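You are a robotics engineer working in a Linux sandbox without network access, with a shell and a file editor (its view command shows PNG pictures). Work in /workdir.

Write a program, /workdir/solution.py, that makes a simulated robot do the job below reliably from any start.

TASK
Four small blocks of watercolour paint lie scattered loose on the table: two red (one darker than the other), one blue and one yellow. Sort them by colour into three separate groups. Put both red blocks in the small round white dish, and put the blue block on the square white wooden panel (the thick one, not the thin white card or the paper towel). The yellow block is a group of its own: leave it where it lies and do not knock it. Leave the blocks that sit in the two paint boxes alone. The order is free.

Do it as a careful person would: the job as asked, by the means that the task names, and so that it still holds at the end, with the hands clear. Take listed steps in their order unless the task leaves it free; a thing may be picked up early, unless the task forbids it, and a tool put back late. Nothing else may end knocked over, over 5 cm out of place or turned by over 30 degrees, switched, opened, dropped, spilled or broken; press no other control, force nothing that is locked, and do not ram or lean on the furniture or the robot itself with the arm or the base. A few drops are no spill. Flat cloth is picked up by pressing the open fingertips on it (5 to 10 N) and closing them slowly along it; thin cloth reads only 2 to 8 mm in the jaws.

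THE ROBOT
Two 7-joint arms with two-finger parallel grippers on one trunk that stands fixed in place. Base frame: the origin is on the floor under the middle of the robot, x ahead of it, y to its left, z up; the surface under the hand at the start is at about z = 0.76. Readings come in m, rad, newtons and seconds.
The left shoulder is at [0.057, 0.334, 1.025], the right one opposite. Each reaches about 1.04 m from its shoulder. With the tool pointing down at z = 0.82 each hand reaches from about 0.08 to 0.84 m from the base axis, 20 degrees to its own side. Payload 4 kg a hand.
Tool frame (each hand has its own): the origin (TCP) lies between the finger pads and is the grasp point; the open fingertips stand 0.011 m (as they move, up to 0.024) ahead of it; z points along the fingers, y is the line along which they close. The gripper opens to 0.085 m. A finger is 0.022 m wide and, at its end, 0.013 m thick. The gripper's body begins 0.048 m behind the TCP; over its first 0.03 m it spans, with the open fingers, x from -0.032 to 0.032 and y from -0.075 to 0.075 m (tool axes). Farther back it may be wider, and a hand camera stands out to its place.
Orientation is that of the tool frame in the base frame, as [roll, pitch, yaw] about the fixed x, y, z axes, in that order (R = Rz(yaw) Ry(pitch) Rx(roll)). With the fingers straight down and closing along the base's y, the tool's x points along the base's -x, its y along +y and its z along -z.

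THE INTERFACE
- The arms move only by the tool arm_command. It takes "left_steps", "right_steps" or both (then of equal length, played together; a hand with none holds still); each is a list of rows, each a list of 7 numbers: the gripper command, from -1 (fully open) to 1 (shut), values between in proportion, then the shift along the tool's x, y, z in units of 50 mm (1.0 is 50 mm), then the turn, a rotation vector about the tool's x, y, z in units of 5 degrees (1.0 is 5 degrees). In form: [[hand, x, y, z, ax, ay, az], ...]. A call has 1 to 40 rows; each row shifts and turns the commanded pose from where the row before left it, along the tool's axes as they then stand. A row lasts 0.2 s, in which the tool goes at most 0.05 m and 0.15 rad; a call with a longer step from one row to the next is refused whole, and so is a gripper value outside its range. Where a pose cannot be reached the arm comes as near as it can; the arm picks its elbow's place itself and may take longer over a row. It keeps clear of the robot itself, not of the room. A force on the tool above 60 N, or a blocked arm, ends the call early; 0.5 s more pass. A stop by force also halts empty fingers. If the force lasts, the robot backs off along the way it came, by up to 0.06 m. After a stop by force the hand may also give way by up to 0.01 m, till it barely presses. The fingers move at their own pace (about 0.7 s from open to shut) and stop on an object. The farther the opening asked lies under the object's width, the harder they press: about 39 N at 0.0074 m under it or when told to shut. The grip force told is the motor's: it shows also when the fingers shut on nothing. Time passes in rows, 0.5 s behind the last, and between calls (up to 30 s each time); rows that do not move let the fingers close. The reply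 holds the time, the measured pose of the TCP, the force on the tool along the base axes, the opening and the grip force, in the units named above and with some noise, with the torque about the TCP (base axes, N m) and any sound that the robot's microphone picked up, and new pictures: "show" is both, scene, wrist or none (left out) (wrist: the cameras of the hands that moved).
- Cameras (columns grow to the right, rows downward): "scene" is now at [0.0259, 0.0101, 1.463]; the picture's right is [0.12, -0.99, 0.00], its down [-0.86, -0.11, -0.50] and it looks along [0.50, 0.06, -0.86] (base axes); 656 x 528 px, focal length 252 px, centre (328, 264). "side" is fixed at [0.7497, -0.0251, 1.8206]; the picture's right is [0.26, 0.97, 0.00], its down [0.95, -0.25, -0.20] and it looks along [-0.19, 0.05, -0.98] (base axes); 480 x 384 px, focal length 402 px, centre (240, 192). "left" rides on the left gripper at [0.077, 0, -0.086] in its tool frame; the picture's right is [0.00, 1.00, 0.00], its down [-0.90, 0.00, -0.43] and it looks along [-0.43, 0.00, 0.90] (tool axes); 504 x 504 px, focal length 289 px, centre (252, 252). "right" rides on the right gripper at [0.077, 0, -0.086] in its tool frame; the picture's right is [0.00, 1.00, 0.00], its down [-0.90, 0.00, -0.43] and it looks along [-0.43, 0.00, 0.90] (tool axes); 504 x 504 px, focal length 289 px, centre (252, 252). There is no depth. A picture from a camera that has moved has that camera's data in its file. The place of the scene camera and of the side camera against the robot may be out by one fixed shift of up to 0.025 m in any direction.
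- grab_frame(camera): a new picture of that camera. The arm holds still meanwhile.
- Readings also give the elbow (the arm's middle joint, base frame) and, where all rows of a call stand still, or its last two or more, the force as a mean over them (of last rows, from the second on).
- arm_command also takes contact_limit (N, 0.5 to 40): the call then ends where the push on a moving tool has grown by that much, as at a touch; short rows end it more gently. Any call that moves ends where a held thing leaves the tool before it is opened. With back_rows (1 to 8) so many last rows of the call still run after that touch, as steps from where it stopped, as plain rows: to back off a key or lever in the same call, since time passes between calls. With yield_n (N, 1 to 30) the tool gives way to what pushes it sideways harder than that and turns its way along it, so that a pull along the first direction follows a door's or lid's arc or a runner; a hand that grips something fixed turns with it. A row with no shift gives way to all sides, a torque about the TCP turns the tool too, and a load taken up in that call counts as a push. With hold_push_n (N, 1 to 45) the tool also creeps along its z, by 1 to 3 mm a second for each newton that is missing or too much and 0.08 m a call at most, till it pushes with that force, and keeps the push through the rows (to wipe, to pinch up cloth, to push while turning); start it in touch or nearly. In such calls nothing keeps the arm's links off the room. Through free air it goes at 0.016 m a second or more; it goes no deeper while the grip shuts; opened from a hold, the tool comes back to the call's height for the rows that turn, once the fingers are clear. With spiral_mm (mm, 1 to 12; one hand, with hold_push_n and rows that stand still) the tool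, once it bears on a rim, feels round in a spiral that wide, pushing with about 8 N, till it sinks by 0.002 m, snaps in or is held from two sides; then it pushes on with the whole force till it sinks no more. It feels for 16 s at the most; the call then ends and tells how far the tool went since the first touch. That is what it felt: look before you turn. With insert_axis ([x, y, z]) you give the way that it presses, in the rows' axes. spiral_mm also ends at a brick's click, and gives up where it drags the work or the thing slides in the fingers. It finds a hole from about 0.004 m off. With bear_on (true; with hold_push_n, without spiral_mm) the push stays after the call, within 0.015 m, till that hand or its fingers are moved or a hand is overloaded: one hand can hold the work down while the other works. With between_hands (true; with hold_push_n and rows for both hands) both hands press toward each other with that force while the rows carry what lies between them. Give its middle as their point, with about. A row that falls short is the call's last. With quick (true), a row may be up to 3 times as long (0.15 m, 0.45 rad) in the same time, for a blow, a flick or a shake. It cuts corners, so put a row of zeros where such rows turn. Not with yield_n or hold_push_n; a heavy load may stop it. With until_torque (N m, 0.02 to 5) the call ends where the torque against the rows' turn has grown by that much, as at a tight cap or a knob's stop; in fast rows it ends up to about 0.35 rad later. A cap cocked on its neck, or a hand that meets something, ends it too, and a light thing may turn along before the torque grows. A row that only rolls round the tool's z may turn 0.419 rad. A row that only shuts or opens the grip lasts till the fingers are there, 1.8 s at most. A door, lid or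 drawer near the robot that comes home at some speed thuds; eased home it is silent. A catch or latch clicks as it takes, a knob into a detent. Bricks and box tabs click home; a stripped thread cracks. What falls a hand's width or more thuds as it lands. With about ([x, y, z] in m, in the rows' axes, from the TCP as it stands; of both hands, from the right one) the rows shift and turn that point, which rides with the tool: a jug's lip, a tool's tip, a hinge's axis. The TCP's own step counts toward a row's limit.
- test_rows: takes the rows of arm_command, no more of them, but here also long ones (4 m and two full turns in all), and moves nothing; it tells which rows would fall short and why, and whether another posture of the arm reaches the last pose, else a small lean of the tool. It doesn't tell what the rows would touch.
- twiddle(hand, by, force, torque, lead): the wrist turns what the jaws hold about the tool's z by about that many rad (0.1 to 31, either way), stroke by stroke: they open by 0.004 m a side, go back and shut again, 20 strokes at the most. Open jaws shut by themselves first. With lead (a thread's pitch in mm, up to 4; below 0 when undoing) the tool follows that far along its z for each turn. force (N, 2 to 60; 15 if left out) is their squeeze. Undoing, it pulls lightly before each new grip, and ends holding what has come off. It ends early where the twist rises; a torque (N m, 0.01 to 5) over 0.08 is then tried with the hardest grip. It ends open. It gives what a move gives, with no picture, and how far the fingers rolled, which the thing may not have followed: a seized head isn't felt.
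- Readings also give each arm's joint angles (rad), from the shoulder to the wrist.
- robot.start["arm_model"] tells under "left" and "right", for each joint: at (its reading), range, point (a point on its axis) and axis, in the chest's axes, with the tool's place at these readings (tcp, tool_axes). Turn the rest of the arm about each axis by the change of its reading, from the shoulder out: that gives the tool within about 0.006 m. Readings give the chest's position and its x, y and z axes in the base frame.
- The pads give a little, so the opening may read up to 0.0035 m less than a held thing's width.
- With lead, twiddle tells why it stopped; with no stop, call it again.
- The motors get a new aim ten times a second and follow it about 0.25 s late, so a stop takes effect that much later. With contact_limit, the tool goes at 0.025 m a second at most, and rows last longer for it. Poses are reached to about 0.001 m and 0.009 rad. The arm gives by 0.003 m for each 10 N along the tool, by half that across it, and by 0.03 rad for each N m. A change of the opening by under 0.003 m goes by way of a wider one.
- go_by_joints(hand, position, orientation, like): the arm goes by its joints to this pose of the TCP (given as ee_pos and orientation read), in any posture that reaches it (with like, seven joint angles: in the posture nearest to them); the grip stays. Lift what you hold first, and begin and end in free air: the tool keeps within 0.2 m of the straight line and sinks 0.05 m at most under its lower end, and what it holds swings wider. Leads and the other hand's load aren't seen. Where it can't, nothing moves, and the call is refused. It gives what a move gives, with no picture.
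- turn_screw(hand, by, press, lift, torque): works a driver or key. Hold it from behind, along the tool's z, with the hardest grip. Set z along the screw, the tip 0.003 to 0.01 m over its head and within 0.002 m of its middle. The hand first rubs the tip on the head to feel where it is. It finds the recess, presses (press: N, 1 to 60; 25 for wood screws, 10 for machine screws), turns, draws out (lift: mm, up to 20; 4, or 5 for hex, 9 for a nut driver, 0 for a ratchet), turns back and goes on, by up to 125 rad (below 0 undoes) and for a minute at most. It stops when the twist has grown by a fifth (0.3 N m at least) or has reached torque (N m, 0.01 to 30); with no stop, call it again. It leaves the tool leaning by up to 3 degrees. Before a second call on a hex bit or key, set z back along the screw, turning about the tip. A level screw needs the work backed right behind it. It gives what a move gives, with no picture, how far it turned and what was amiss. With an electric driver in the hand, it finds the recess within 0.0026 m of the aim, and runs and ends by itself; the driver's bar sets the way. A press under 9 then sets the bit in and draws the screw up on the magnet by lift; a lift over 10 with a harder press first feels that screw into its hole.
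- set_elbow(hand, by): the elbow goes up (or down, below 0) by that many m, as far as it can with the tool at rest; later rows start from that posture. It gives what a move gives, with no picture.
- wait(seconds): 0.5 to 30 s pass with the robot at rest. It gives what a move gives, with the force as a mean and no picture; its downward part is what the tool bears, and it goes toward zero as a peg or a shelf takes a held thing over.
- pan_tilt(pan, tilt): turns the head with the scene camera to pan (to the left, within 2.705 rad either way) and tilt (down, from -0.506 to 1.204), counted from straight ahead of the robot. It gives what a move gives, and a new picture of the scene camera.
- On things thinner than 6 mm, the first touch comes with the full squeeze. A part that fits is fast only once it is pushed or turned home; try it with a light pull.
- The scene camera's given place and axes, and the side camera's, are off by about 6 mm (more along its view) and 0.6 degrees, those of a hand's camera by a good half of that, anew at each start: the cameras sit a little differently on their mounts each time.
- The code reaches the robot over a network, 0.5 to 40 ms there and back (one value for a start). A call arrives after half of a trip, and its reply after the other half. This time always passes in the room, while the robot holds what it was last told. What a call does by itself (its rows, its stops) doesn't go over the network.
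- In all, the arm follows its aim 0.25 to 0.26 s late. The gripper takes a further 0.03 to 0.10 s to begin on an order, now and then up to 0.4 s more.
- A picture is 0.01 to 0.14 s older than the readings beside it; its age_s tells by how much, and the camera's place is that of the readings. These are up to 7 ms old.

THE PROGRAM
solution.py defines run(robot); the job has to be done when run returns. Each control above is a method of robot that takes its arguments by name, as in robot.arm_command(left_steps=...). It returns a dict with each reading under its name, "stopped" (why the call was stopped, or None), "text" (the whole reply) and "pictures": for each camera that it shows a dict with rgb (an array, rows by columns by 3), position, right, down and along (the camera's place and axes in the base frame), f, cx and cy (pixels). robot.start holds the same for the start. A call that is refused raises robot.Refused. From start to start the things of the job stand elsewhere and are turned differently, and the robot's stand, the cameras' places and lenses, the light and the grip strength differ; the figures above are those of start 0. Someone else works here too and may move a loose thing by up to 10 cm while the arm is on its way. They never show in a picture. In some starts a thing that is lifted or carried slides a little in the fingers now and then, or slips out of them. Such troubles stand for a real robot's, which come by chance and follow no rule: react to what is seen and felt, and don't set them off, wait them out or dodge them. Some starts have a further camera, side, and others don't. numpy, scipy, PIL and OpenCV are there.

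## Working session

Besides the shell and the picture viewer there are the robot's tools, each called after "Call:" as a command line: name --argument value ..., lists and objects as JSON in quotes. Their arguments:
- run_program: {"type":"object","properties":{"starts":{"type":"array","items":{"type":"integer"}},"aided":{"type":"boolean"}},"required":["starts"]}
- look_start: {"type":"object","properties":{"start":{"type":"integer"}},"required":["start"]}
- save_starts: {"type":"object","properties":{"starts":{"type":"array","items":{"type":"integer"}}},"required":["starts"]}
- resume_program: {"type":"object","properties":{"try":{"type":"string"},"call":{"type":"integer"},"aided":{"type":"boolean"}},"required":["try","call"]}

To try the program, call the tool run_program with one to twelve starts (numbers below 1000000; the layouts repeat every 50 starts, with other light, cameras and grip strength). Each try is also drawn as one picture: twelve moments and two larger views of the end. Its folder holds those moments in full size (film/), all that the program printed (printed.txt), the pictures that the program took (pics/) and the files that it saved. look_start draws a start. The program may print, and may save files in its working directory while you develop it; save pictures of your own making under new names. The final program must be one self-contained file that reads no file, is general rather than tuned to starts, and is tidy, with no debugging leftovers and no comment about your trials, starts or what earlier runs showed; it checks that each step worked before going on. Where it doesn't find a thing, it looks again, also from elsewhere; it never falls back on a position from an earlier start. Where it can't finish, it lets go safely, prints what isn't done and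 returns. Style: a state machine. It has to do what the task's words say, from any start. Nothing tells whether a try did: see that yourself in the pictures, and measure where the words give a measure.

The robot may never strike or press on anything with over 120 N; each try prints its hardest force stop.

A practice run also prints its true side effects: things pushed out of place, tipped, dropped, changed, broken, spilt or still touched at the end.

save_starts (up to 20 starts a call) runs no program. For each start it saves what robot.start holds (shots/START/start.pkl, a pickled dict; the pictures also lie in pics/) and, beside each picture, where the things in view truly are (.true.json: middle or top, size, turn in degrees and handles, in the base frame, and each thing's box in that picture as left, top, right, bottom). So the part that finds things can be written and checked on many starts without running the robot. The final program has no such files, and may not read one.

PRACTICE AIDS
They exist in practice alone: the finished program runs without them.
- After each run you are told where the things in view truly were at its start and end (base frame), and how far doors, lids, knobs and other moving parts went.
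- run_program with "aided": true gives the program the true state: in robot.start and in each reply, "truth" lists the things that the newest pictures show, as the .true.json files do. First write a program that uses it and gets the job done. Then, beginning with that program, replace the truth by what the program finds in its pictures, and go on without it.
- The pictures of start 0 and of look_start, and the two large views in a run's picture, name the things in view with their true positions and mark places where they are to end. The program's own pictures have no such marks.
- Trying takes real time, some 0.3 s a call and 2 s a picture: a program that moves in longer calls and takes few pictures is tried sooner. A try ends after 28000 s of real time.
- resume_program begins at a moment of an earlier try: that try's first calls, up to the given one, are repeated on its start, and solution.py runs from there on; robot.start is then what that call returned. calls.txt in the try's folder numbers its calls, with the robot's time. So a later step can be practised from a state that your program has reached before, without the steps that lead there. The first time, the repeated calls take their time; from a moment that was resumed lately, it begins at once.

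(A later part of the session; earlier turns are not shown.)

Call:
run_program --starts '[100,101,102,103,104,105,106,107,108,109,110,111]' --aided true

```text
start 100: the program ran to its end; ended at 206 s after 119 calls; force stops 0; side effects: none; picture: runs/011_start100/film.png
truly, at the start (base frame, m): crimson paint pan middle [0.661, 0.284, 0.765], turned -149.0 degrees; mixing dish middle [0.671, 0.384, 0.775], turned -123.0 degrees; scarlet paint pan middle [0.561, 0.034, 0.765], turned -149.0 degrees; cobalt blue paint pan middle [0.613, 0.037, 0.765], turned 121.0 degrees; white painting panel middle [0.693, -0.336, 0.765], turned -70.0 degrees; lemon yellow paint pan middle [0.713, 0.151, 0.765], turned 86.0 degrees; pencil middle [0.85, 0.28, 0.764], turned -78.0 degrees
truly, at the end (base frame, m): crimson paint pan middle [0.675, 0.374, 0.772], turned -86.0 degrees; mixing dish middle [0.673, 0.386, 0.775], turned -123.0 degrees; scarlet paint pan middle [0.672, 0.398, 0.772], turned -85.0 degrees; cobalt blue paint pan middle [0.693, -0.335, 0.774], turned 90.0 degrees; white painting panel middle [0.693, -0.336, 0.765], turned -70.0 degrees; lemon yellow paint pan middle [0.713, 0.151, 0.765], turned 86.0 degrees
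truly, parts that move: ink pad lid turns from 0 (shut) to 125 (open) degrees: -0 at the start, -0 to -0 on the way, -0 at the end; dryer filter lid turns from 0 (shut) to 110 (open) degrees: -0 at the start, -0 to -0 on the way, -0 at the end
Done: both red blocks are in the dish and the blue block is on the panel.

start 101: the program ran to its end; ended at 212 s after 121 calls; force stops 0; side effects: none; picture: runs/011_start101/film.png
truly, at the start (base frame, m): crimson paint pan middle [0.605, 0.049, 0.765], turned -47.0 degrees; mixing dish middle [0.724, 0.132, 0.775], turned -34.0 degrees; scarlet paint pan middle [0.751, -0.131, 0.765], turned -42.0 degrees; cobalt blue paint pan middle [0.737, -0.038, 0.765], turned -42.0 degrees; white painting panel middle [0.672, -0.533, 0.765], turned 81.0 degrees; lemon yellow paint pan middle [0.695, -0.326, 0.765], turned -64.0 degrees
truly, at the end (base frame, m): crimson paint pan middle [0.73, 0.147, 0.772], turned -104.0 degrees; mixing dish middle [0.725, 0.133, 0.775], turned -33.0 degrees; scarlet paint pan middle [0.722, 0.126, 0.772], turned -102.0 degrees; cobalt blue paint pan middle [0.675, -0.533, 0.774], turned -108.0 degrees; white painting panel middle [0.672, -0.533, 0.765], turned 81.0 degrees; lemon yellow paint pan middle [0.695, -0.326, 0.765], turned -64.0 degrees
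truly, parts that move: ink pad lid turns from 0 (shut) to 125 (open) degrees: -0 at the start, -0 to -0 on the way, -0 at the end; dryer filter lid turns from 0 (shut) to 110 (open) degrees: -0 at the start, -0 to -0 on the way, -0 at the end
Done: both red blocks are in the dish and the blue block is on the panel.

start 102: the program ran to its end; ended at 212 s after 115 calls; force stops 0; side effects: none; picture: runs/011_start102/film.png
truly, at the start (base frame, m): crimson paint pan middle [0.63, 0.504, 0.765], turned -23.0 degrees; mixing dish middle [0.725, 0.319, 0.775], turned -149.0 degrees; scarlet paint pan middle [0.694, 0.218, 0.765], turned 10.0 degrees; cobalt blue paint pan middle [0.685, 0.129, 0.765], turned 131.0 degrees; white painting panel middle [0.643, -0.153, 0.765], turned -119.0 degrees; lemon yellow paint pan middle [0.542, 0.384, 0.765], turned 7.0 degrees; pencil middle [0.85, 0.38, 0.764], turned -78.0 degrees; eraser middle [0.85, 0.55, 0.766], turned -60.0 degrees; pen middle [0.9, 0.37, 0.765], turned -85.0 degrees; wide wash brush middle [0.85, 0.18, 0.765], turned 78.0 degrees
truly, at the end (base frame, m): crimson paint pan middle [0.729, 0.329, 0.772], turned -94.0 degrees; mixing dish middle [0.726, 0.318, 0.775], turned -150.0 degrees; scarlet paint pan middle [0.726, 0.306, 0.772], turned 83.0 degrees; cobalt blue paint pan middle [0.641, -0.154, 0.774], turned 108.0 degrees; white painting panel middle [0.643, -0.153, 0.765], turned -119.0 degrees; lemon yellow paint pan middle [0.542, 0.384, 0.765], turned 7.0 degrees
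truly, parts that move: dryer filter lid turns from 0 (shut) to 110 (open) degrees: -0 at the start, -0 to -0 on the way, -0 at the end; ink pad lid turns from 0 (shut) to 125 (open) degrees: -0 at the start, -0 to -0 on the way, -0 at the end
Done: both red blocks are in the dish and the blue block is on the panel.

start 103: the program ran to its end; ended at 245 s after 139 calls; force stops 0; side effects: none; picture: runs/011_start103/film.png
truly, at the start (base frame, m): crimson paint pan middle [0.603, -0.077, 0.765], turned 155.0 degrees; mixing dish middle [0.641, 0.104, 0.775], turned 93.0 degrees; scarlet paint pan middle [0.609, -0.143, 0.765], turned 122.0 degrees; cobalt blue paint pan middle [0.711, -0.158, 0.765], turned 88.0 degrees; white painting panel middle [0.649, -0.527, 0.765], turned 176.0 degrees; lemon yellow paint pan middle [0.687, -0.044, 0.765], turned -1.0 degrees
truly, at the end (base frame, m): crimson paint pan middle [0.65, 0.095, 0.772], turned -46.0 degrees; mixing dish middle [0.643, 0.105, 0.775], turned 93.0 degrees; scarlet paint pan middle [0.635, 0.115, 0.772], turned 132.0 degrees; cobalt blue paint pan middle [0.652, -0.527, 0.774], turned 72.0 degrees; white painting panel middle [0.649, -0.527, 0.765], turned 176.0 degrees; lemon yellow paint pan middle [0.687, -0.044, 0.765], turned -1.0 degrees
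truly, parts that move: dryer filter lid turns from 0 (shut) to 110 (open) degrees: -0 at the start, -0 to -0 on the way, -0 at the end
grasp: the fingers did not shut on the blue block
Done: both red blocks are in the dish and the blue block is on the panel.

start 104: the program ran to its end; ended at 227 s after 137 calls; force stops 0; side effects: none; picture: runs/011_start104/film.png
truly, at the start (base frame, m): crimson paint pan middle [0.784, 0.092, 0.765], turned 16.0 degrees; mixing dish middle [0.691, 0.143, 0.775], turned 26.0 degrees; scarlet paint pan middle [0.787, -0.036, 0.765], turned -148.0 degrees; cobalt blue paint pan middle [0.785, -0.302, 0.765], turned -73.0 degrees; white painting panel middle [0.665, -0.503, 0.765], turned -7.0 degrees; lemon yellow paint pan middle [0.628, -0.224, 0.765], turned -53.0 degrees
truly, at the end (base frame, m): crimson paint pan middle [0.698, 0.155, 0.772], turned 45.0 degrees; mixing dish middle [0.691, 0.145, 0.775], turned 28.0 degrees; scarlet paint pan middle [0.681, 0.136, 0.772], turned -137.0 degrees; cobalt blue paint pan middle [0.668, -0.502, 0.774], turned -106.0 degrees; white painting panel middle [0.665, -0.503, 0.765], turned -8.0 degrees; lemon yellow paint pan middle [0.628, -0.224, 0.765], turned -53.0 degrees
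truly, parts that move: dryer filter lid turns from 0 (shut) to 110 (open) degrees: -0 at the start, -0 to -0 on the way, -0 at the end
grasp: the fingers did not shut on the blue block
Done: both red blocks are in the dish and the blue block is on the panel.

start 105: the program ran to its end; ended at 213 s after 119 calls; force stops 0; side effects: none; picture: runs/011_start105/film.png
truly, at the start (base frame, m): crimson paint pan middle [0.774, 0.285, 0.765], turned 156.0 degrees; mixing dish middle [0.74, 0.45, 0.775], turned 54.0 degrees; scarlet paint pan middle [0.665, 0.118, 0.765], turned 29.0 degrees; cobalt blue paint pan middle [0.753, -0.018, 0.765], turned -96.0 degrees; white painting panel middle [0.72, -0.146, 0.765], turned 179.0 degrees; lemon yellow paint pan middle [0.579, 0.155, 0.765], turned 37.0 degrees
truly, at the end (base frame, m): crimson paint pan middle [0.744, 0.465, 0.772], turned 99.0 degrees; mixing dish middle [0.742, 0.454, 0.775], turned 55.0 degrees; scarlet paint pan middle [0.745, 0.441, 0.772], turned 92.0 degrees; cobalt blue paint pan middle [0.723, -0.147, 0.774], turned -74.0 degrees; white painting panel middle [0.72, -0.146, 0.765], turned 179.0 degrees; lemon yellow paint pan middle [0.579, 0.155, 0.765], turned 37.0 degrees
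truly, parts that move: ink pad lid turns from 0 (shut) to 125 (open) degrees: -0 at the start, -0 to -0 on the way, -0 at the end
Done: both red blocks are in the dish and the blue block is on the panel.

start 106: the program ran to its end; ended at 214 s after 121 calls; force stops 0; side effects: none; picture: runs/011_start106/film.png
truly, at the start (base frame, m): crimson paint pan middle [0.594, 0.052, 0.765], turned -34.0 degrees; mixing dish middle [0.624, 0.251, 0.775], turned -84.0 degrees; scarlet paint pan middle [0.698, -0.121, 0.765], turned -121.0 degrees; cobalt blue paint pan middle [0.683, 0.015, 0.765], turned -152.0 degrees; white painting panel middle [0.635, -0.537, 0.765], turned -97.0 degrees; lemon yellow paint pan middle [0.566, -0.214, 0.765], turned -163.0 degrees; wide wash brush middle [0.85, 0.13, 0.765], turned 78.0 degrees
truly, at the end (base frame, m): crimson paint pan middle [0.625, 0.237, 0.772], turned -103.0 degrees; mixing dish middle [0.625, 0.249, 0.775], turned -86.0 degrees; scarlet paint pan middle [0.629, 0.261, 0.772], turned -107.0 degrees; cobalt blue paint pan middle [0.637, -0.539, 0.774], turned 160.0 degrees; white painting panel middle [0.635, -0.537, 0.765], turned -97.0 degrees; lemon yellow paint pan middle [0.566, -0.214, 0.765], turned -163.0 degrees
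truly, parts that move: dryer filter lid turns from 0 (shut) to 110 (open) degrees: -0 at the start, -0 to -0 on the way, -0 at the end; ink pad lid turns from 0 (shut) to 125 (open) degrees: -0 at the start, -0 to -0 on the way, -0 at the end
Done: both red blocks are in the dish and the blue block is on the panel.

start 107: the program ran to its end; ended at 213 s after 116 calls; force stops 0; side effects: none; picture: runs/011_start107/film.png
truly, at the start (base frame, m): crimson paint pan middle [0.759, 0.113, 0.765], turned -98.0 degrees; mixing dish middle [0.728, 0.458, 0.775], turned 18.0 degrees; scarlet paint pan middle [0.73, -0.035, 0.765], turned 95.0 degrees; cobalt blue paint pan middle [0.698, 0.315, 0.765], turned 94.0 degrees; white painting panel middle [0.622, -0.097, 0.765], turned 141.0 degrees; lemon yellow paint pan middle [0.753, -0.089, 0.765], turned -88.0 degrees
truly, at the end (base frame, m): crimson paint pan middle [0.729, 0.467, 0.772], turned -78.0 degrees; mixing dish middle [0.729, 0.455, 0.775], turned 20.0 degrees; scarlet paint pan middle [0.732, 0.443, 0.772], turned 103.0 degrees; cobalt blue paint pan middle [0.624, -0.098, 0.774], turned 53.0 degrees; white painting panel middle [0.622, -0.097, 0.765], turned 141.0 degrees; lemon yellow paint pan middle [0.753, -0.089, 0.765], turned -88.0 degrees
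truly, parts that move: dryer filter lid turns from 0 (shut) to 110 (open) degrees: -0 at the start, -0 to -0 on the way, -0 at the end; ink pad lid turns from 0 (shut) to 125 (open) degrees: -0 at the start, -0 to -0 on the way, -0 at the end
Done: both red blocks are in the dish and the blue block is on the panel.

start 108: the program ran to its end; ended at 220 s after 116 calls; force stops 0; side effects: none; picture: runs/011_start108/film.png
truly, at the start (base frame, m): crimson paint pan middle [0.705, 0.175, 0.765], turned 96.0 degrees; mixing dish middle [0.603, 0.151, 0.775], turned 17.0 degrees; scarlet paint pan middle [0.654, -0.181, 0.765], turned 2.0 degrees; cobalt blue paint pan middle [0.644, -0.116, 0.765], turned -172.0 degrees; white painting panel middle [0.55, -0.279, 0.765], turned -90.0 degrees; lemon yellow paint pan middle [0.633, -0.03, 0.765], turned 178.0 degrees; dryer heat switch middle [0.903, -0.295, 0.801], slid to 0.016 (shut 0.0, open 0.016); wide wash brush middle [0.85, 0.18, 0.765], turned 78.0 degrees; dryer speed switch middle [0.922, -0.299, 0.805], slid to -0.0 (shut 0.0, open 0.016); cool shot button middle [0.955, -0.288, 0.791], slid to -0.0 (shut 0.0, open 0.004)
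truly, at the end (base frame, m): crimson paint pan middle [0.598, 0.143, 0.772], turned 67.0 degrees; mixing dish middle [0.603, 0.153, 0.775], turned 16.0 degrees; scarlet paint pan middle [0.609, 0.164, 0.772], turned -114.0 degrees; cobalt blue paint pan middle [0.554, -0.279, 0.774], turned 96.0 degrees; white painting panel middle [0.55, -0.279, 0.765], turned -90.0 degrees; lemon yellow paint pan middle [0.633, -0.03, 0.765], turned 178.0 degrees
truly, parts that move: dryer heat switch slides from 0 (shut) to 16 (open) mm: 16 at the start, 16 to 16 on the way, 16 at the end; dryer speed switch slides from 0 (shut) to 16 (open) mm: -0 at the start, -0 to -0 on the way, -0 at the end; cool shot button slides from 0 (shut) to 4 (open) mm: -0 at the start, -0 to -0 on the way, -0 at the end; dryer filter lid turns from 0 (shut) to 110 (open) degrees: -0 at the start, -0 to -0 on the way, -0 at the end
Done: both red blocks are in the dish and the blue block is on the panel.

start 109: the program ran to its end; ended at 205 s after 115 calls; force stops 0; side effects: none; picture: runs/011_start109/film.png
truly, at the start (base frame, m): crimson paint pan middle [0.74, 0.293, 0.765], turned -84.0 degrees; mixing dish middle [0.6, 0.411, 0.775], turned -103.0 degrees; scarlet paint pan middle [0.604, 0.088, 0.765], turned -43.0 degrees; cobalt blue paint pan middle [0.639, 0.236, 0.765], turned -39.0 degrees; white painting panel middle [0.677, -0.116, 0.765], turned 132.0 degrees; lemon yellow paint pan middle [0.778, 0.248, 0.765], turned -84.0 degrees
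truly, at the end (base frame, m): crimson paint pan middle [0.595, 0.422, 0.772], turned -65.0 degrees; mixing dish middle [0.601, 0.41, 0.775], turned -103.0 degrees; scarlet paint pan middle [0.606, 0.399, 0.772], turned -59.0 degrees; cobalt blue paint pan middle [0.678, -0.116, 0.774], turned -126.0 degrees; white painting panel middle [0.677, -0.116, 0.765], turned 132.0 degrees; lemon yellow paint pan middle [0.778, 0.248, 0.765], turned -84.0 degrees
truly, parts that move: ink pad lid turns from 0 (shut) to 125 (open) degrees: -0 at the start, -0 to -0 on the way, -0 at the end
Done: both red blocks are in the dish and the blue block is on the panel.

start 110: the program ran to its end; ended at 251 s after 140 calls; force stops 0; side effects: none; picture: runs/011_start110/film.png
truly, at the start (base frame, m): crimson paint pan middle [0.684, 0.154, 0.765], turned 76.0 degrees; mixing dish middle [0.672, 0.474, 0.775], turned 97.0 degrees; scarlet paint pan middle [0.714, 0.075, 0.765], turned -126.0 degrees; cobalt blue paint pan middle [0.568, 0.082, 0.765], turned 111.0 degrees; white painting panel middle [0.663, -0.328, 0.765], turned -24.0 degrees; lemon yellow paint pan middle [0.695, 0.21, 0.765], turned -51.0 degrees
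truly, at the end (base frame, m): crimson paint pan middle [0.677, 0.487, 0.772], turned 98.0 degrees; mixing dish middle [0.676, 0.477, 0.775], turned 92.0 degrees; scarlet paint pan middle [0.679, 0.465, 0.772], turned -82.0 degrees; cobalt blue paint pan middle [0.665, -0.329, 0.774], turned 90.0 degrees; white painting panel middle [0.663, -0.328, 0.765], turned -24.0 degrees; lemon yellow paint pan middle [0.695, 0.21, 0.765], turned -51.0 degrees
truly, parts that move: dryer filter lid turns from 0 (shut) to 110 (open) degrees: -0 at the start, -0 to -0 on the way, -0 at the end; ink pad lid turns from 0 (shut) to 125 (open) degrees: -0 at the start, -0 to -0 on the way, -0 at the end
grasp: the fingers did not shut on the blue block
Done: both red blocks are in the dish and the blue block is on the panel.

start 111: the program ran to its end; ended at 270 s after 157 calls; force stops 0; side effects: none; picture: runs/011_start111/film.png
truly, at the start (base frame, m): crimson paint pan middle [0.757, -0.068, 0.765], turned 25.0 degrees; mixing dish middle [0.685, 0.134, 0.775], turned 11.0 degrees; scarlet paint pan middle [0.629, -0.177, 0.765], turned -116.0 degrees; cobalt blue paint pan middle [0.792, -0.198, 0.765], turned 154.0 degrees; white painting panel middle [0.608, -0.581, 0.765], turned 29.0 degrees; lemon yellow paint pan middle [0.568, -0.355, 0.765], turned 52.0 degrees
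truly, at the end (base frame, m): crimson paint pan middle [0.689, 0.146, 0.772], turned 65.0 degrees; mixing dish middle [0.684, 0.136, 0.775], turned 11.0 degrees; scarlet paint pan middle [0.682, 0.125, 0.772], turned -116.0 degrees; cobalt blue paint pan middle [0.608, -0.582, 0.774], turned 66.0 degrees; white painting panel middle [0.608, -0.581, 0.765], turned 29.0 degrees; lemon yellow paint pan middle [0.568, -0.355, 0.765], turned 52.0 degrees
truly, parts that move: dryer filter lid turns from 0 (shut) to 110 (open) degrees: -0 at the start, -0 to -0 on the way, -0 at the end
grasp: the fingers did not shut on the blue block
carry: the right arm was stopped: stopped in row 12 (right hand): the held thing left the tool; the commanded pose is now the measured one
Done: both red blocks are in the dish and the blue block is on the panel.
```

```bash
cd /workdir; ls; ls runs; wc -l src/* clean.py solution.py; cat build.sh
```

```text
build.sh
clean.py
crops.py
dig.py
ed.py
ends.py
kin.py
mont.py
pics
runs
see.py
shots
solution.py
src
start0
summ.py
t1.py
t10.py
t2.py
t3.py
t4.py
t5.out
t5.py
t6.py
t7.py
t8.py
t9.py
003_start0
004_start0
005_start14
005_start23
005_start28
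005_start7
006_start0
006_start14
006_start16
006_start23
007_start1
007_start10
007_start11
007_start12
007_start2
007_start3
007_start4
007_start5
007_start6
007_start7
007_start8
007_start9
008_start13
008_start15
008_start17
008_start18
008_start19
008_start20
008_start21
008_start22
008_start24
008_start25
008_start26
008_start27
009_start50
009_start51
009_start52
009_start53
009_start54
009_start55
009_start56
009_start57
009_start58
009_start59
009_start78
009_start79
010_start50
010_start53
010_start56
010_start57
010_start62
010_start64
010_start66
010_start68
010_start69
010_start73
010_start75
010_start79
011_start100
011_start101
011_start102
011_start103
011_start104
011_start105
011_start106
011_start107
011_start108
011_start109
011_start110
011_start111
    64 src/a_head.py
   289 src/b_see.py
   182 src/c_hand.py
   187 src/d_plan.py
   419 src/e_fsm.py
    31 src/gather.py
    68 src/gather0.py
    77 src/z_debug.py
  1141 clean.py
  1218 solution.py
  3676 total
#!/bin/bash
cd /workdir
cat src/a_head.py src/b_see.py > see.py
cat src/a_head.py src/b_see.py src/c_hand.py src/d_plan.py src/e_fsm.py > clean.py
if [ "$1" = final ]; then cp clean.py solution.py; else cat clean.py src/z_debug.py > solution.py; fi
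python3 -c "import solution" && wc -l solution.py
```

```bash
cd /workdir; cat src/a_head.py src/b_see.py
```

```text
"""Sorts the loose paint blocks: both reds into the dish, the blue onto the panel.

The hand cameras find each thing by fitting its silhouette to a colour map. A state
machine (class Sorter) moves one block at a time and checks every step by sight or touch.
Lengths are in metres, angles in radians, places in the base frame.
"""
import itertools
from dataclasses import dataclass, replace

import cv2
import numpy as np
from scipy.optimize import least_squares
from scipy.spatial.transform import Rotation

# The things: sizes are (length, width, height).
TABLE_GUESS = 0.76
TABLE_COLOUR = np.array([131.0, 100.0, 76.0])
BLOCK_FLAT = (0.032, 0.021, 0.010)
BLOCK_TIPPED = ((0.032, 0.010, 0.021), (0.021, 0.010, 0.032))
DISH = (0.089, 0.089, 0.029)
DISH_FLOOR = 0.007
DISH_WALL = ((0.028, 0.032, 0.044), (DISH_FLOOR, 0.011, 0.031))  # radii, and heights that clear it
PANEL = (0.102, 0.102, 0.009)
COUNT = {"dish": 1, "panel": 1, "red": 2, "blue": 1, "yellow": 1}
GOAL = {"red": "dish", "blue": "panel"}
GOAL_RADIUS = {"dish": 0.033, "panel": 0.027}
WORK_AREA = (np.array([0.35, -0.85]), np.array([0.97, 0.75]))
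LEAST_QUALITY = {"dish": 0.72, "panel": 0.72, "red": 0.7, "blue": 0.62, "yellow": 0.45}
SAME_PLACE = 0.013

# The hands.
FULL_OPENING = 0.085
FINGER_HALF_WIDTH = 0.011
FINGER_THICKNESS = 0.013
TILTS = (0.0, 0.08, 0.16, 0.24, 0.32, 0.40, 0.48, 0.56, 0.64, 0.72)
EASY_TILT = 0.48
CLEAR_HEIGHT = 0.05
UP = np.array([0.0, 0.0, 1.0])


def turn(vector):
    return Rotation.from_rotvec(vector).as_matrix()


def heading(angle):
    return np.array([np.cos(angle), np.sin(angle)])


def bearing(vector):
    return float(np.arctan2(vector[1], vector[0]))


def wrap(angle, period=2 * np.pi):
    return (angle + period / 2) % period - period / 2


def length(vector):
    return float(np.linalg.norm(vector))


def ramp(value, zero_at, one_at):
    return np.clip((value - zero_at) / (one_at - zero_at), 0, 1)


# ---------------------------------------------------------------- seeing

@dataclass(eq=False)
class Thing:
    """A thing as last seen; yaw is the direction of its length, base its underside's z."""
    kind: str
    xy: np.ndarray
    yaw: float
    size: tuple
    base: float
    quality: float = 0.0

    @property
    def top(self):
        return self.base + self.size[2]

    @property
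    def floor(self):
        """The height at which a block rests in this dish or on this panel."""
        return self.base + DISH_FLOOR if self.kind == "dish" else self.top

    def footprint(self):
        if self.kind == "dish":
            return self.xy + self.size[0] / 2 * heading(np.linspace(0, 2 * np.pi, 40)).T
        corners = np.array([[1, 1], [1, -1], [-1, -1], [-1, 1]]) * self.size[:2] / 2
        return self.xy + corners @ [heading(self.yaw), heading(self.yaw + np.pi / 2)]

    def solid(self):
        """Points whose convex hull is the thing."""
        outline = self.footprint()
        foot = self.xy + (outline - self.xy) * (0.6 if self.kind == "dish" else 1.0)
        return np.vstack([np.c_[outline, np.full(len(outline), self.top)],
                          np.c_[foot, np.full(len(foot), self.base)]])

    def distance(self, points):
        """Distance of points from the footprint, negative inside it."""
        offset = np.asarray(points) - self.xy
        if self.kind == "dish":
            return np.linalg.norm(offset, axis=-1) - self.size[0] / 2
        axes = np.array([heading(self.yaw), heading(self.yaw + np.pi / 2)])
        excess = np.abs(offset @ axes.T) - np.array(self.size[:2]) / 2
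        return np.linalg.norm(np.maximum(excess, 0), axis=-1) + np.minimum(excess.max(axis=-1), 0)

    def bears(self, xy):
        """Whether a block with its middle at xy rests in this dish or on this panel."""
        return self.distance(xy) < (-0.010 if self.kind == "dish" else 0.0)


class View:
    """A picture of a hand camera with its geometry and its colour maps."""

    def __init__(self, picture, hand_name, opening):
        self.picture = picture
        self.hand_name = hand_name
        self.focal = picture["f"]
        self.centre = np.array([picture["cx"], picture["cy"]]) - 0.5
        self.set_mount(np.zeros(6))
        self.clear = self._past_fingers(opening)
        self.colour, self.unlike_table = self._colour_maps()

    def set_mount(self, mount):
        """Corrects the camera's given pose by a shift and a turn in its own axes."""
        axes = np.array([self.picture[name] for name in ("right", "down", "along")])
        self.position = self.picture["position"] + mount[:3] @ axes
        self.axes = turn(mount[3:]) @ axes

    def _past_fingers(self, opening):
        """1 where the camera sees past the gripper and what it holds, else 0."""
        rows, columns = np.indices(self.picture["rgb"].shape[:2])
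        down = (rows - self.centre[1]) / self.focal
        aside = np.abs(columns - self.centre[0]) / self.focal
        if opening > 0.9 * FULL_OPENING:
            clear = (down < 0.12) | ((down < 0.58) & (aside < 0.29))
        else:
            clear = (down < 0.0) | ((down < 0.25) & (aside > 0.17 + 4.5 * opening))
        return clear.astype(np.float32)

    def _colour_maps(self):
        """How much each pixel looks like each kind of thing, with the table as grey card."""
        rgb = cv2.GaussianBlur(self.picture["rgb"].astype(np.float32), (0, 0), 0.7)
        pixels = rgb[self.clear > 0][::7]
        brown = pixels[(pixels[:, 0] > 1.35 * pixels[:, 2]) & (pixels[:, 0] > 50)]
        table = np.median(brown if len(brown) > 500 else pixels, axis=0)
        rgb *= (TABLE_COLOUR / np.maximum(table, 1)).astype(np.float32)
        red, green, blue = np.moveaxis(np.log(rgb + 12), 2, 0)
        light = rgb.mean(axis=2)
        white = ramp(red - blue, 0.35, 0.23) * ramp(light, 50, 80)
        colour = {
            "red": ramp(red - green, 0.38, 0.55) * ramp(green - blue, 0.42, 0.26) * ramp(light, 100, 78),
            "blue": ramp(blue - red, 0.0, 0.25) * ramp(blue - green, 0.05, 0.2) * ramp(light, 85, 62),
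            "yellow": ramp(green - blue, 0.40, 0.60) * ramp(red - green, 0.30, 0.20),
            "dish": white,
            "panel": white * ramp(light, 105, 130),
        }
        unlike_table = np.maximum(ramp(green - blue, 0.19, 0.10), ramp(light, 42, 28))
        return {kind: value * self.clear for kind, value in colour.items()}, unlike_table

    def project(self, points):
        local = (np.asarray(points) - self.position) @ self.axes.T
        return self.centre + self.focal * local[..., :2] / np.maximum(local[..., 2:], 1e-3)

    def cast(self, pixels, z):
        """Where the rays through these pixels meet the level plane at z."""
        rays = np.c_[(pixels - self.centre) / self.focal, np.ones(len(pixels))] @ self.axes
        drop = np.minimum(rays[:, 2:], -1e-3)
        return self.position[:2] + rays[:, :2] * (z - self.position[2]) / drop

    def from_above(self, images, xs, ys, z):
        """The images redrawn on a grid in the plane at z: rows go with ys, columns with xs."""
        grid = np.stack(np.broadcast_arrays(xs[None, :], ys[:, None], z), axis=-1)
        lookup = self.project(grid).astype(np.float32)
        return [cv2.remap(image, lookup, None, cv2.INTER_LINEAR) for image in images]

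    def silhouette(self, thing):
        return cv2.convexHull(self.project(thing.solid()).astype(np.float32))[:, 0]

    def shows(self, thing):
        pixels = np.round(self.silhouette(thing)).astype(int)
        if pixels.min() < 0 or (pixels >= self.clear.shape[::-1]).any():
            return False
        return bool(self.clear[pixels[:, 1], pixels[:, 0]].all())


def stencil(polygon, size, grow=0):
    image = np.zeros(size, np.uint8)
    corners = np.round(polygon * 16).astype(np.int32)
    cv2.fillConvexPoly(image, corners, 255, cv2.LINE_8, 4)
    if grow:
        image = cv2.dilate(image, cv2.getStructuringElement(cv2.MORPH_ELLIPSE, (2 * grow + 1,) * 2))
    return image.astype(np.float32) / 255


def fit(view, guess, colour, on_table=True, least_seen=0.6):
    """The pose near a guess at which the thing's silhouette best matches the colour map.

    Glare and deep shadow count partly as a block's colour; blocks and their shadows count
    as dish or panel.
    The quality is the share of the silhouette that is filled, less what spills round it.
    """
    is_block = guess.kind not in GOAL.values()
    if is_block:
        cell, slack, border, least_seen = 0.0006, 28, 6, 0.97
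        body = np.maximum(colour, 0.68 * view.unlike_table)
    else:
        cell, slack, border = 0.001, 32, 4
        blocks = np.maximum(view.colour["red"], view.colour["blue"])
        grow = int(0.005 * view.focal / length(view.position - np.r_[guess.xy, guess.top]))
        near_blocks = cv2.dilate(blocks, np.ones((2 * grow + 1,) * 2, np.uint8))
        body = np.maximum(colour, 0.9 * near_blocks * view.unlike_table)

    def outline(yaw):
        return (view.cast(view.silhouette(replace(guess, yaw=yaw)), guess.top) - guess.xy) / cell

    half = int(np.linalg.norm(outline(0.0), axis=1).max() * 1.15) + 2 * border + 1
    size = (2 * half + 1,) * 2
    steps = np.arange(-half - slack, half + slack + 1) * cell
    body, paint, unlike, clear = view.from_above(
        [body * view.clear, colour, view.unlike_table * view.clear, view.clear],
        guess.xy[0] + steps, guess.xy[1] + steps, guess.top)

    def match(yaw):
        polygon = outline(yaw) + half
        inside = stencil(polygon, size)
        ring = stencil(polygon, size, border) - inside
        score = (cv2.matchTemplate(2 * body - clear, inside / inside.sum(), cv2.TM_CCORR)
                 - 0.5 * cv2.matchTemplate(paint, ring / ring.sum(), cv2.TM_CCORR))
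        _, peak, _, place = cv2.minMaxLoc(cv2.GaussianBlur(score, (0, 0), 1.5))
        return peak, yaw, place

    best = match(0.0)
    if guess.kind != "dish":
        best = max(map(match, np.radians(np.arange(0, 180 if is_block else 90, 10))))
        best = max(map(match, best[1] + np.radians(np.arange(-6, 7, 2))))
    _, yaw, (column, row) = best

    window = np.s_[row:row + size[0], column:column + size[1]]
    polygon = outline(yaw) + half
    inside = stencil(polygon, size)
    ring = stencil(polygon, size, 2 * border) - stencil(polygon, size, border - 1)

    def share(image, region):
        return (image[window] * region).sum() / (clear[window] * region).sum()

    quality = 0.0
    if (clear[window][inside > 0].mean() > least_seen
            and clear[window][ring > 0].mean() > least_seen - 0.12):
        if is_block:
            filled = share(np.maximum(paint, 0.9 * unlike), inside) * ramp(share(paint, inside), 0.05, 0.25)
            spilt = share(paint, ring) * (0.7 if guess.kind == "red" else 2.0)
            quality = filled - spilt - 0.3 * on_table * share(unlike, ring)
        else:
            quality = 1 - 2 * (1 - share(body, inside)) - 0.8 * share(paint, ring)
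    xy = guess.xy + (np.array([column, row]) - slack) * cell
    return replace(guess, xy=xy, yaw=float(yaw), quality=float(quality))


def seeds(view, colour, z, spread, level, most):
    """The places in the work area where a colour is densest, the densest first."""
    cell = spread / 3
    xs, ys = (np.arange(low, high, cell) for low, high in zip(*WORK_AREA))
    density = cv2.GaussianBlur(view.from_above([colour], xs, ys, z)[0], (0, 0), 3)
    found = []
    while len(found) < most:
        _, peak, _, (column, row) = cv2.minMaxLoc(density)
        if peak < level:
            break
        found.append(np.array([xs[column], ys[row]]))
        cv2.circle(density, (column, row), 8, 0, -1)
    return found


def find_goals(view, table):
    """The dish and the panel, as far as shown: white things of the right shape and size."""
    fits = [fit(view, Thing(kind, xy, 0.0, size, table), view.colour[kind])
            for kind, size in (("dish", DISH), ("panel", PANEL))
            for xy in seeds(view, view.colour[kind], table + size[2], 0.024, 0.4, 5)]
    found = []
    for goal in sorted(fits, key=lambda t: -t.quality):
        taken = any(t.kind == goal.kind or length(t.xy - goal.xy) < 0.06 for t in found)
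        if goal.quality > LEAST_QUALITY[goal.kind] and not taken:
            found.append(goal)
    return found


def find_blocks(view, kind, table, goals, maybe_tipped):
    """The blocks of one colour, whether on the table, in the dish or on the panel."""
    colour = view.colour[kind].copy()
    found = []
    for xy in seeds(view, colour, table + BLOCK_FLAT[2], 0.006, 0.18, 12):
        base = table
        for goal in goals:
            if goal.bears(xy):
                base = goal.floor
        block = fit(view, Thing(kind, xy, 0.0, BLOCK_FLAT, base), colour, base == table)
        if maybe_tipped and 0.3 < block.quality < 0.85:
            for size in BLOCK_TIPPED:
                tipped = fit(view, Thing(kind, xy, 0.0, size, base), colour, base == table)
                if tipped.quality > max(block.quality + 0.08, 0.85):
                    block = tipped
        new = all(length(block.xy - t.xy) > SAME_PLACE for t in found)
        if new and block.quality > LEAST_QUALITY[kind] - 0.1 * (base > table):
            found.append(block)
            colour *= 1 - stencil(view.silhouette(block), colour.shape, 1)
    return sorted(found, key=lambda t: -t.quality)[:COUNT[kind]]


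def calibrate(views):
    """Each hand camera's mounting error and the table's height, from the table's own marks.

    Marks seen in two pictures must fall on the same spot of the table top.
    """
    sift = cv2.SIFT_create(1500, contrastThreshold=0.008)
    marks = []
    for view in views:
        grey = cv2.cvtColor(view.picture["rgb"], cv2.COLOR_RGB2GRAY)
        points, looks = sift.detectAndCompute(grey, view.clear.astype(np.uint8))
        if len(points) > 1:
            marks.append((view, np.array([point.pt for point in points]) - 0.25, looks))
    pairs = []
    for (one, pixels1, looks1), (two, pixels2, looks2) in itertools.combinations(marks, 2):
        matches = cv2.BFMatcher(cv2.NORM_L2, crossCheck=True).match(looks1, looks2)
        first = pixels1[[match.queryIdx for match in matches]]
        second = pixels2[[match.trainIdx for match in matches]]
        apart = np.linalg.norm(one.cast(first, TABLE_GUESS) - two.cast(second, TABLE_GUESS), axis=1)
        near = apart < 0.03
        if near.sum() >= 8:
            pairs.append((one, first[near], two, second[near]))

    expected = np.array(([0.004] * 3 + [0.007] * 3) * 2 + [0.005])

    def unpack(values):
        values = values * expected
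        return {"left": values[:6], "right": values[6:12]}, TABLE_GUESS + values[12]

    def misfit(values):
        mounts, table = unpack(values)
        for view in views:
            view.set_mount(mounts[view.hand_name])
        gaps = [(one.cast(first, table) - two.cast(second, table)).ravel() / 0.0006
                for one, first, two, second in pairs]
        return np.concatenate(gaps + [values])

    values = np.zeros(len(expected))
    for loss in ("soft_l1", "cauchy"):
        values = least_squares(misfit, values, loss=loss, f_scale=1.5).x
    misfit(values)
    return unpack(values)
```

```bash
cd /workdir; cat src/c_hand.py src/d_plan.py
```

```text
# ---------------------------------------------------------------- moving

class StepFailed(Exception):
    """A move did not do what it should; the state machine recovers from it."""


def attitude(yaw, tilt):
    """Fingers down, the camera's side toward yaw, and the fingers leaning that way by tilt."""
    return turn(yaw * UP) @ turn([0, -tilt, 0]) @ np.diag([1.0, -1.0, -1.0])


def tip_length(opening):
    """How far the fingertips stand ahead of the TCP."""
    return 0.024 - 0.013 * (opening / FULL_OPENING) ** 2.7


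def tool_pose(xy, z, yaw, tilt, opening):
    """The TCP's pose that has the pads' low part over xy and their lowest edge at z."""
    rotation = attitude(yaw, tilt)
    rise = FINGER_HALF_WIDTH * np.sin(tilt)
    tips = np.r_[xy + rise * heading(yaw), z + rise]
    return tips - tip_length(opening) * rotation[:, 2], rotation


class Hand:
    """One arm with its gripper and camera."""

    def __init__(self, robot, name):
        self.robot = robot
        self.name = name
        self.side = 1 if name == "left" else -1
        model = robot.start["arm_model"][name]
        shoulder, elbow, wrist = np.array(model["point"])[[1, 3, 5]]
        chest_axes = np.array(robot.start["chest axes"])
        self.shoulder = robot.start["chest position"] + shoulder @ chest_axes
        self.reach = length(elbow - shoulder) + length(wrist - elbow) - 0.018
        self.wrist_to_tcp = length(model["tcp"] - wrist)
        self.mount = np.zeros(6)
        self.asked_opening = FULL_OPENING
        self._read(robot.start)
        self.aim = self.position, self.rotation

    def _read(self, reply):
        self.position = np.array(reply[f"{self.name}_ee_pos"])
        self.rotation = Rotation.from_euler("xyz", reply[f"{self.name}_orientation"]).as_matrix()
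        self.opening = reply[f"{self.name}_gripper_width"]
        self.joints = list(reply[f"{self.name}_joint angles"])

    def _off(self, position, rotation):
        angle = Rotation.from_matrix(self.rotation.T @ rotation).magnitude()
        return length(self.position - position) > 0.004 or angle > 0.03

    def _run(self, steps, **options):
        grip = float(np.clip(1 - 2 * self.asked_opening / FULL_OPENING, -1, 1))
        rows = [[grip, *map(float, step)] for step in steps]
        reply = self.robot.arm_command(**{f"{self.name}_steps": rows}, **options)
        self._read(reply)
        return reply["stopped"]

    def _steps(self, position, rotation, shares):
        """Rows along the straight way from the present aim, each covering its share."""
        start, axes = self.aim
        twist = Rotation.from_matrix(axes.T @ rotation).as_rotvec()
        steps = []
        for share in shares:
            shift = axes.T @ (position - start) * share
            steps.append([*(shift / 0.05), *(np.degrees(twist * share) / 5)])
            axes = axes @ turn(twist * share)
        return steps

    def outward(self, xy):
        return bearing(xy - self.shoulder[:2])

    def _wrist(self, position, rotation):
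        return position - self.wrist_to_tcp * rotation[:, 2] - self.shoulder

    def reaches(self, position, rotation):
        return length(self._wrist(position, rotation)) < self.reach

    def within_reach(self, position, rotation):
        """The pose, drawn level toward the shoulder as far as it must be."""
        wrist = self._wrist(position, rotation)
        excess = length(wrist[:2]) - np.sqrt(self.reach ** 2 - wrist[2] ** 2)
        return position - max(excess, 0) * np.r_[heading(bearing(wrist)), 0], rotation

    def radius(self, table, tilt):
        """How far out from the shoulder the hand can work with this tilt."""
        too_far = tool_pose(self.shoulder[:2] + [2, 0], table + CLEAR_HEIGHT, 0.0, tilt, 0.0)
        return self.within_reach(*too_far)[0][0] - self.shoulder[0]

    def move(self, position, rotation, speed=0.2):
        """Goes straight to a pose, easing in and out, and never turning the back way round."""
        yaws = bearing(self.aim[1][:, 0]), bearing(rotation[:, 0])
        if abs(yaws[1] - yaws[0]) > 2.0:
            halfway = (self.aim[0] + position) / 2, attitude(sum(yaws) / 2, 0.1)
            self.move(*self.within_reach(*halfway), speed)
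        for _ in range(2):
            angle = Rotation.from_matrix(self.aim[1].T @ rotation).magnitude()
            rows = int(np.ceil(max(length(position - self.aim[0]) / (0.2 * speed), angle / 0.13, 1)))
            pace = np.convolve(np.ones(rows), np.ones(3))
            steps = self._steps(position, rotation, pace / pace.sum())
            stopped = None
            while steps and not stopped:
                stopped, steps = self._run(steps[:40]), steps[40:]
            if not stopped and not self._off(position, rotation):
                self.aim = position, rotation
                return
            self.aim = self.position, self.rotation
            if stopped:
                raise StepFailed(f"the {self.name} arm was stopped: {stopped}")
        raise StepFailed(f"the {self.name} hand did not reach its pose")

    def trim(self):
        """Takes out what the last move fell short by."""
        if length(self.position - self.aim[0]) > 0.0012:
            wanted, self.aim = self.aim, (self.position, self.rotation)
            self.move(*wanted)

    def tip_height(self):
        """The z of the fingertips' lowest edge."""
        return (self.position[2] + tip_length(self.opening) * self.rotation[2, 2]
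                - FINGER_HALF_WIDTH * abs(self.rotation[2, 0]))

    def tip_xy(self):
        return (self.position + tip_length(self.opening) * self.rotation[:, 2])[:2]

    def holds_something(self):
        return self.asked_opening == 0 and self.opening > 0.005

    def rise(self, by, speed=0.1):
        self.move(*self.within_reach(self.aim[0] + by * UP, self.aim[1]), speed)

    def feel_down(self, by):
        """Sinks slowly until it touches something; tells whether it did."""
        position, rotation = self.aim[0] - by * UP, self.aim[1]
        rows = int(np.clip(by / 0.0012, 1, 40))
        stopped = self._run(self._steps(position, rotation, [1 / rows] * rows), contact_limit=3.0)
        self.aim = (self.position, self.rotation) if stopped else (position, rotation)
        return bool(stopped)

    def set_opening(self, opening):
        self.asked_opening = opening
        self._run([[0] * 6])
        if opening > 0 and abs(self.opening - opening) > 0.002:
            self._run([[0] * 6] * 3)

    def take_posture(self, position, rotation):
        """Goes by the joints to a pose, with the wrist's roll near the middle of its range."""
        orientation = Rotation.from_matrix(rotation).as_euler("xyz").tolist()
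        for like in ([-0.5, 0.4, -0.6, 1.7, 0.3, 1.0, 0.0], self.joints[:6] + [0.0], None):
            options = {"like": like} if like else {}
            try:
                self._read(self.robot.go_by_joints(hand=self.name, position=position.tolist(),
                                                   orientation=orientation, **options))
            except self.robot.Refused:
                continue
            self.aim = self.position, self.rotation
            if not self._off(position, rotation):
                return
        self.move(position, rotation)

    def park_pose(self):
        return np.array([0.45, 0.48 * self.side, 1.04]), attitude(0.0, 0.2)

    def view_pose(self, point, yaw, tilt, distance, ahead):
        """A pose with the point that far along the fingers, and ahead on the camera's side."""
        for tilt in [tilt] + [t for t in TILTS if tilt < t <= EASY_TILT]:
            rotation = attitude(yaw, tilt)
            position = point - distance * rotation[:, 2] - ahead * rotation[:, 0]
            if self.reaches(position, rotation):
                break
        return self.within_reach(position, rotation)

    def photograph(self):
        """A picture taken once the arm has come to rest."""
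        self._run([[0] * 6])
        picture = self.robot.grab_frame(camera=self.name)["pictures"][self.name]
        view = View(picture, self.name, self.opening)
        view.set_mount(self.mount)
        return view


# ---------------------------------------------------------------- planning

@dataclass
class Grip:
    """A way to take a block. The fingers close across yaw; span is the block's size there."""
    hand: Hand
    block: Thing
    xy: np.ndarray
    yaw: float
    tilt: float
    span: float
    opening: float
    cost: float

    def carried(self, xy, yaw):
        """The block as it lies when this grip is at xy with that yaw."""
        ahead = (self.block.xy - self.xy) @ heading(self.yaw)
        return replace(self.block, xy=xy + ahead * heading(yaw), yaw=self.block.yaw + yaw - self.yaw)


@dataclass
class Berth:
    """Where a carried block is to be set down, and the tip heights at which it may be let go."""
    xy: np.ndarray
    yaw: float
    tilt: float
    lowest: float
    highest: float
    must_touch: bool


def least_tilt(hand, xy, yaw, table, at_least=0.0):
    """The least tilt with which the hand can work at xy, or None."""
    for tilt in TILTS:
        if tilt >= at_least and hand.reaches(*tool_pose(xy, table + CLEAR_HEIGHT, yaw, tilt, 0.0)):
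            return tilt
    return None


def tilt_for_goal(hand, goal):
    yaw = hand.outward(goal.xy)
    return least_tilt(hand, goal.xy + 0.012 * heading(yaw), yaw, goal.base)


def serves(hand, other, goal):
    """Whether this hand may take a block all the way: it reaches the goal easily, or best."""
    tilt, others_tilt = tilt_for_goal(hand, goal), tilt_for_goal(other, goal)
    return tilt is not None and (others_tilt is None or tilt <= max(others_tilt, EASY_TILT))


def finger_room(xy, yaw, tilt, opening, thing):
    """How far from a thing the fingers stay as they come down round xy."""
    height = thing.size[2]
    middle, half = FINGER_HALF_WIDTH * np.sin(tilt), FINGER_HALF_WIDTH * np.cos(tilt)
    ahead = np.linspace(middle - half - height * np.tan(tilt), middle + half, 9)
    aside = opening / 2 + np.linspace(0, FINGER_THICKNESS + 0.2 * height, 4)
    grid = np.array(list(itertools.product(ahead, np.r_[aside, -aside])))
    return thing.distance(xy + grid @ [heading(yaw), heading(yaw + np.pi / 2)]).min()


def spots_among(things):
    """A grid of spots that lie among the things, and so are on the table."""
    places = np.array([thing.xy for thing in things])
    xs, ys = (np.arange(low, high + 0.01, 0.01) for low, high in zip(places.min(0), places.max(0)))
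    return np.array(list(itertools.product(xs, ys)))


def relay_spot(hand, other, block, goal, things):
    """A free spot on the table where one hand passes a block to the other."""
    if tilt_for_goal(other, goal) is None:
        return None
    spots = spots_among(things + [block])
    room = np.min([thing.distance(spots) for thing in things], axis=0)
    far = np.max([np.linalg.norm(spots - h.shoulder[:2], axis=1) for h in (hand, other)], axis=0)
    cost = np.maximum(far, 0.7) + 4 * np.maximum(0.06 - room, 0) + 0.1 * np.abs(spots[:, 1])
    cost += 0.5 * np.maximum(spots[0, 0] + 0.04 - spots[:, 0], 0)
    return spots[np.argmin(cost)]


def plan_grip(block, goal, things, hands, failed):
    """The best way to take a block: room for the fingers, little tilt, no change of hands."""
    others = [thing for thing in things if thing is not block]
    under = [thing for thing in others if thing.kind in GOAL.values() and thing.floor == block.base]
    near = [thing for thing in others if thing.distance(block.xy) < 0.08 and thing not in under]
    in_dish = any(thing.kind == "dish" for thing in under)
    grips = []
    for hand, other in (hands, hands[::-1]):
        onward_tilt, hand_cost = tilt_for_goal(hand, goal), 0.0
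        if not serves(hand, other, goal):
            spot = relay_spot(hand, other, block, goal, others)
            if spot is None or length(spot - block.xy) < 0.03:
                continue
            onward_tilt, hand_cost = least_tilt(hand, spot, 0.0, goal.base), 0.7
        if onward_tilt is None:
            continue
        outward = hand.outward(block.xy)
        hand_cost += 0.2 * length(block.xy - hand.shoulder[:2])
        for quarter, skew in itertools.product(range(4), (0.0, 0.2, -0.2)):
            yaw = outward + wrap(block.yaw + quarter * np.pi / 2 + skew - outward)
            if abs(yaw - outward) > 1.85:
                continue
            free, span = block.size[:2] if quarter % 2 == 0 else block.size[1::-1]
            width = span * np.cos(skew) + min(free, 2 * FINGER_HALF_WIDTH) * abs(np.sin(skew))
            for slide in np.array([0, 0.15, -0.15, 0.3, -0.3]) * free:
                xy = block.xy + slide * heading(yaw)
                tilt = least_tilt(hand, xy, yaw, goal.base, onward_tilt)
                if tilt is None:
                    continue
                for gap in (0.004, 0.003) if in_dish else (0.009, 0.006, 0.004, 0.003):
                    opening = width + 2 * gap
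                    room = {thing: finger_room(xy, yaw, tilt, opening, thing) for thing in near}
                    if any(r < (0.0025 if t.kind == "yellow" else 0.0) for t, r in room.items()):
                        continue
                    margin = min([gap] + [r - 0.002 * (t.kind == "yellow") for t, r in room.items()])
                    cost = (hand_cost + tilt + 5 * max(tilt - EASY_TILT, 0)
                            + 120 * max(0.007 - margin, 0) - 5 * gap
                            + 0.15 * (span > free) + 25 * abs(slide) + 1.5 * abs(skew)
                            + 0.05 * abs(yaw - outward) + 0.3 * (abs(yaw - outward) > 1.6))
                    cost += 0.5 * sum(old.hand is hand and length(old.block.xy - block.xy) < 0.01
                                      and abs(wrap(old.yaw - yaw, np.pi)) < 0.5 for old in failed)
                    grips.append(Grip(hand, block, xy, yaw, tilt, span, opening, cost))
    return min(grips, key=lambda grip: grip.cost, default=None)


def berth_in_dish(grip, dish, inside):
    """A place near the dish's middle that leaves room for the other block, or lies beside it."""
    hand, outward = grip.hand, grip.hand.outward(dish.xy)
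    offsets = np.array(list(itertools.product(np.arange(-0.024, 0.0245, 0.001), repeat=2)))
    best_cost, best = np.inf, None
    for yaw in outward + np.radians(np.arange(-90, 91, 5)):
        block = grip.carried(np.zeros(2), yaw)
        corners = block.footprint()
        edge = np.vstack([corners + share * (np.roll(corners, 1, 0) - corners)
                          for share in (0, 0.25, 0.5, 0.75)])
        if inside:
            cost = np.linalg.norm(offsets[:, None] + corners, axis=2).max(axis=1)
            for other in inside:
                room = other.distance(dish.xy + offsets[:, None] + edge).min(axis=1)
                cost += 5 * np.maximum(0.004 - room, 0)
        else:
            aside = 0.012 * heading(block.yaw + np.pi / 2)
            aside *= -1 if aside @ heading(outward) > 0 else 1
            cost = np.linalg.norm(offsets + block.xy - aside, axis=1)
        xy = dish.xy + offsets[np.argmin(cost)]
        tilt = least_tilt(hand, xy, yaw, dish.base, grip.tilt)
        if tilt is not None:
            total = cost.min() + 0.002 * abs(yaw - outward) + 0.04 * (tilt - grip.tilt)
            if total < best_cost:
                best_cost, best = total, (xy, yaw, tilt)
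    if best is None:
        return None
    xy, yaw, tilt = best
    fingers = Thing("fingers", xy, yaw, (2 * FINGER_HALF_WIDTH, grip.span + 2 * FINGER_THICKNESS), 0)
    spread = np.linalg.norm(fingers.footprint() - dish.xy, axis=1).max()
    lowest = dish.base + np.interp(spread, *DISH_WALL)
    return Berth(xy, yaw, tilt, lowest, max(lowest + 0.003, dish.top - 0.005), must_touch=False)


def berth_on_level(grip, xy, yaw, z, table):
    """A place on the panel or on the table."""
    tilt = least_tilt(grip.hand, xy, yaw, table, grip.tilt)
    if tilt is None:
        return None
    xy = xy - grip.carried(np.zeros(2), yaw).xy
    return Berth(xy, yaw, tilt, z - 0.004, z + 0.016, must_touch=True)


def carry_route(start, end, things, spots):
    """The points of a short way on which the block, should it slip, falls on none of the things."""
    spots = np.vstack([end, spots])
    shares = np.linspace(0, 1, 40)[:, None, None]
    cost = np.r_[-0.02, np.zeros(len(spots) - 1)]
    for point in (start, end):
        way = point + shares * (spots - point)
        toll = np.ones(way.shape[:2])
        for thing in things:
            toll += (30 if thing.kind == "yellow" else 10) * ramp(thing.distance(way), 0.04, 0.015)
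        cost += np.linalg.norm(spots - point, axis=1) * toll.mean(axis=0)
    best = np.argmin(cost)
    return [spots[best], end] if best else [end]


def carry_height(start, end, things, table):
    """The fingertips' z for a straight carry: low, so that a slip is harmless, but over all things."""
    way = np.linspace(start, end, 50)
    tops = [thing.top for thing in things if thing.distance(way).min() < 0.035]
    return max([table + 0.013] + tops) + 0.009
```

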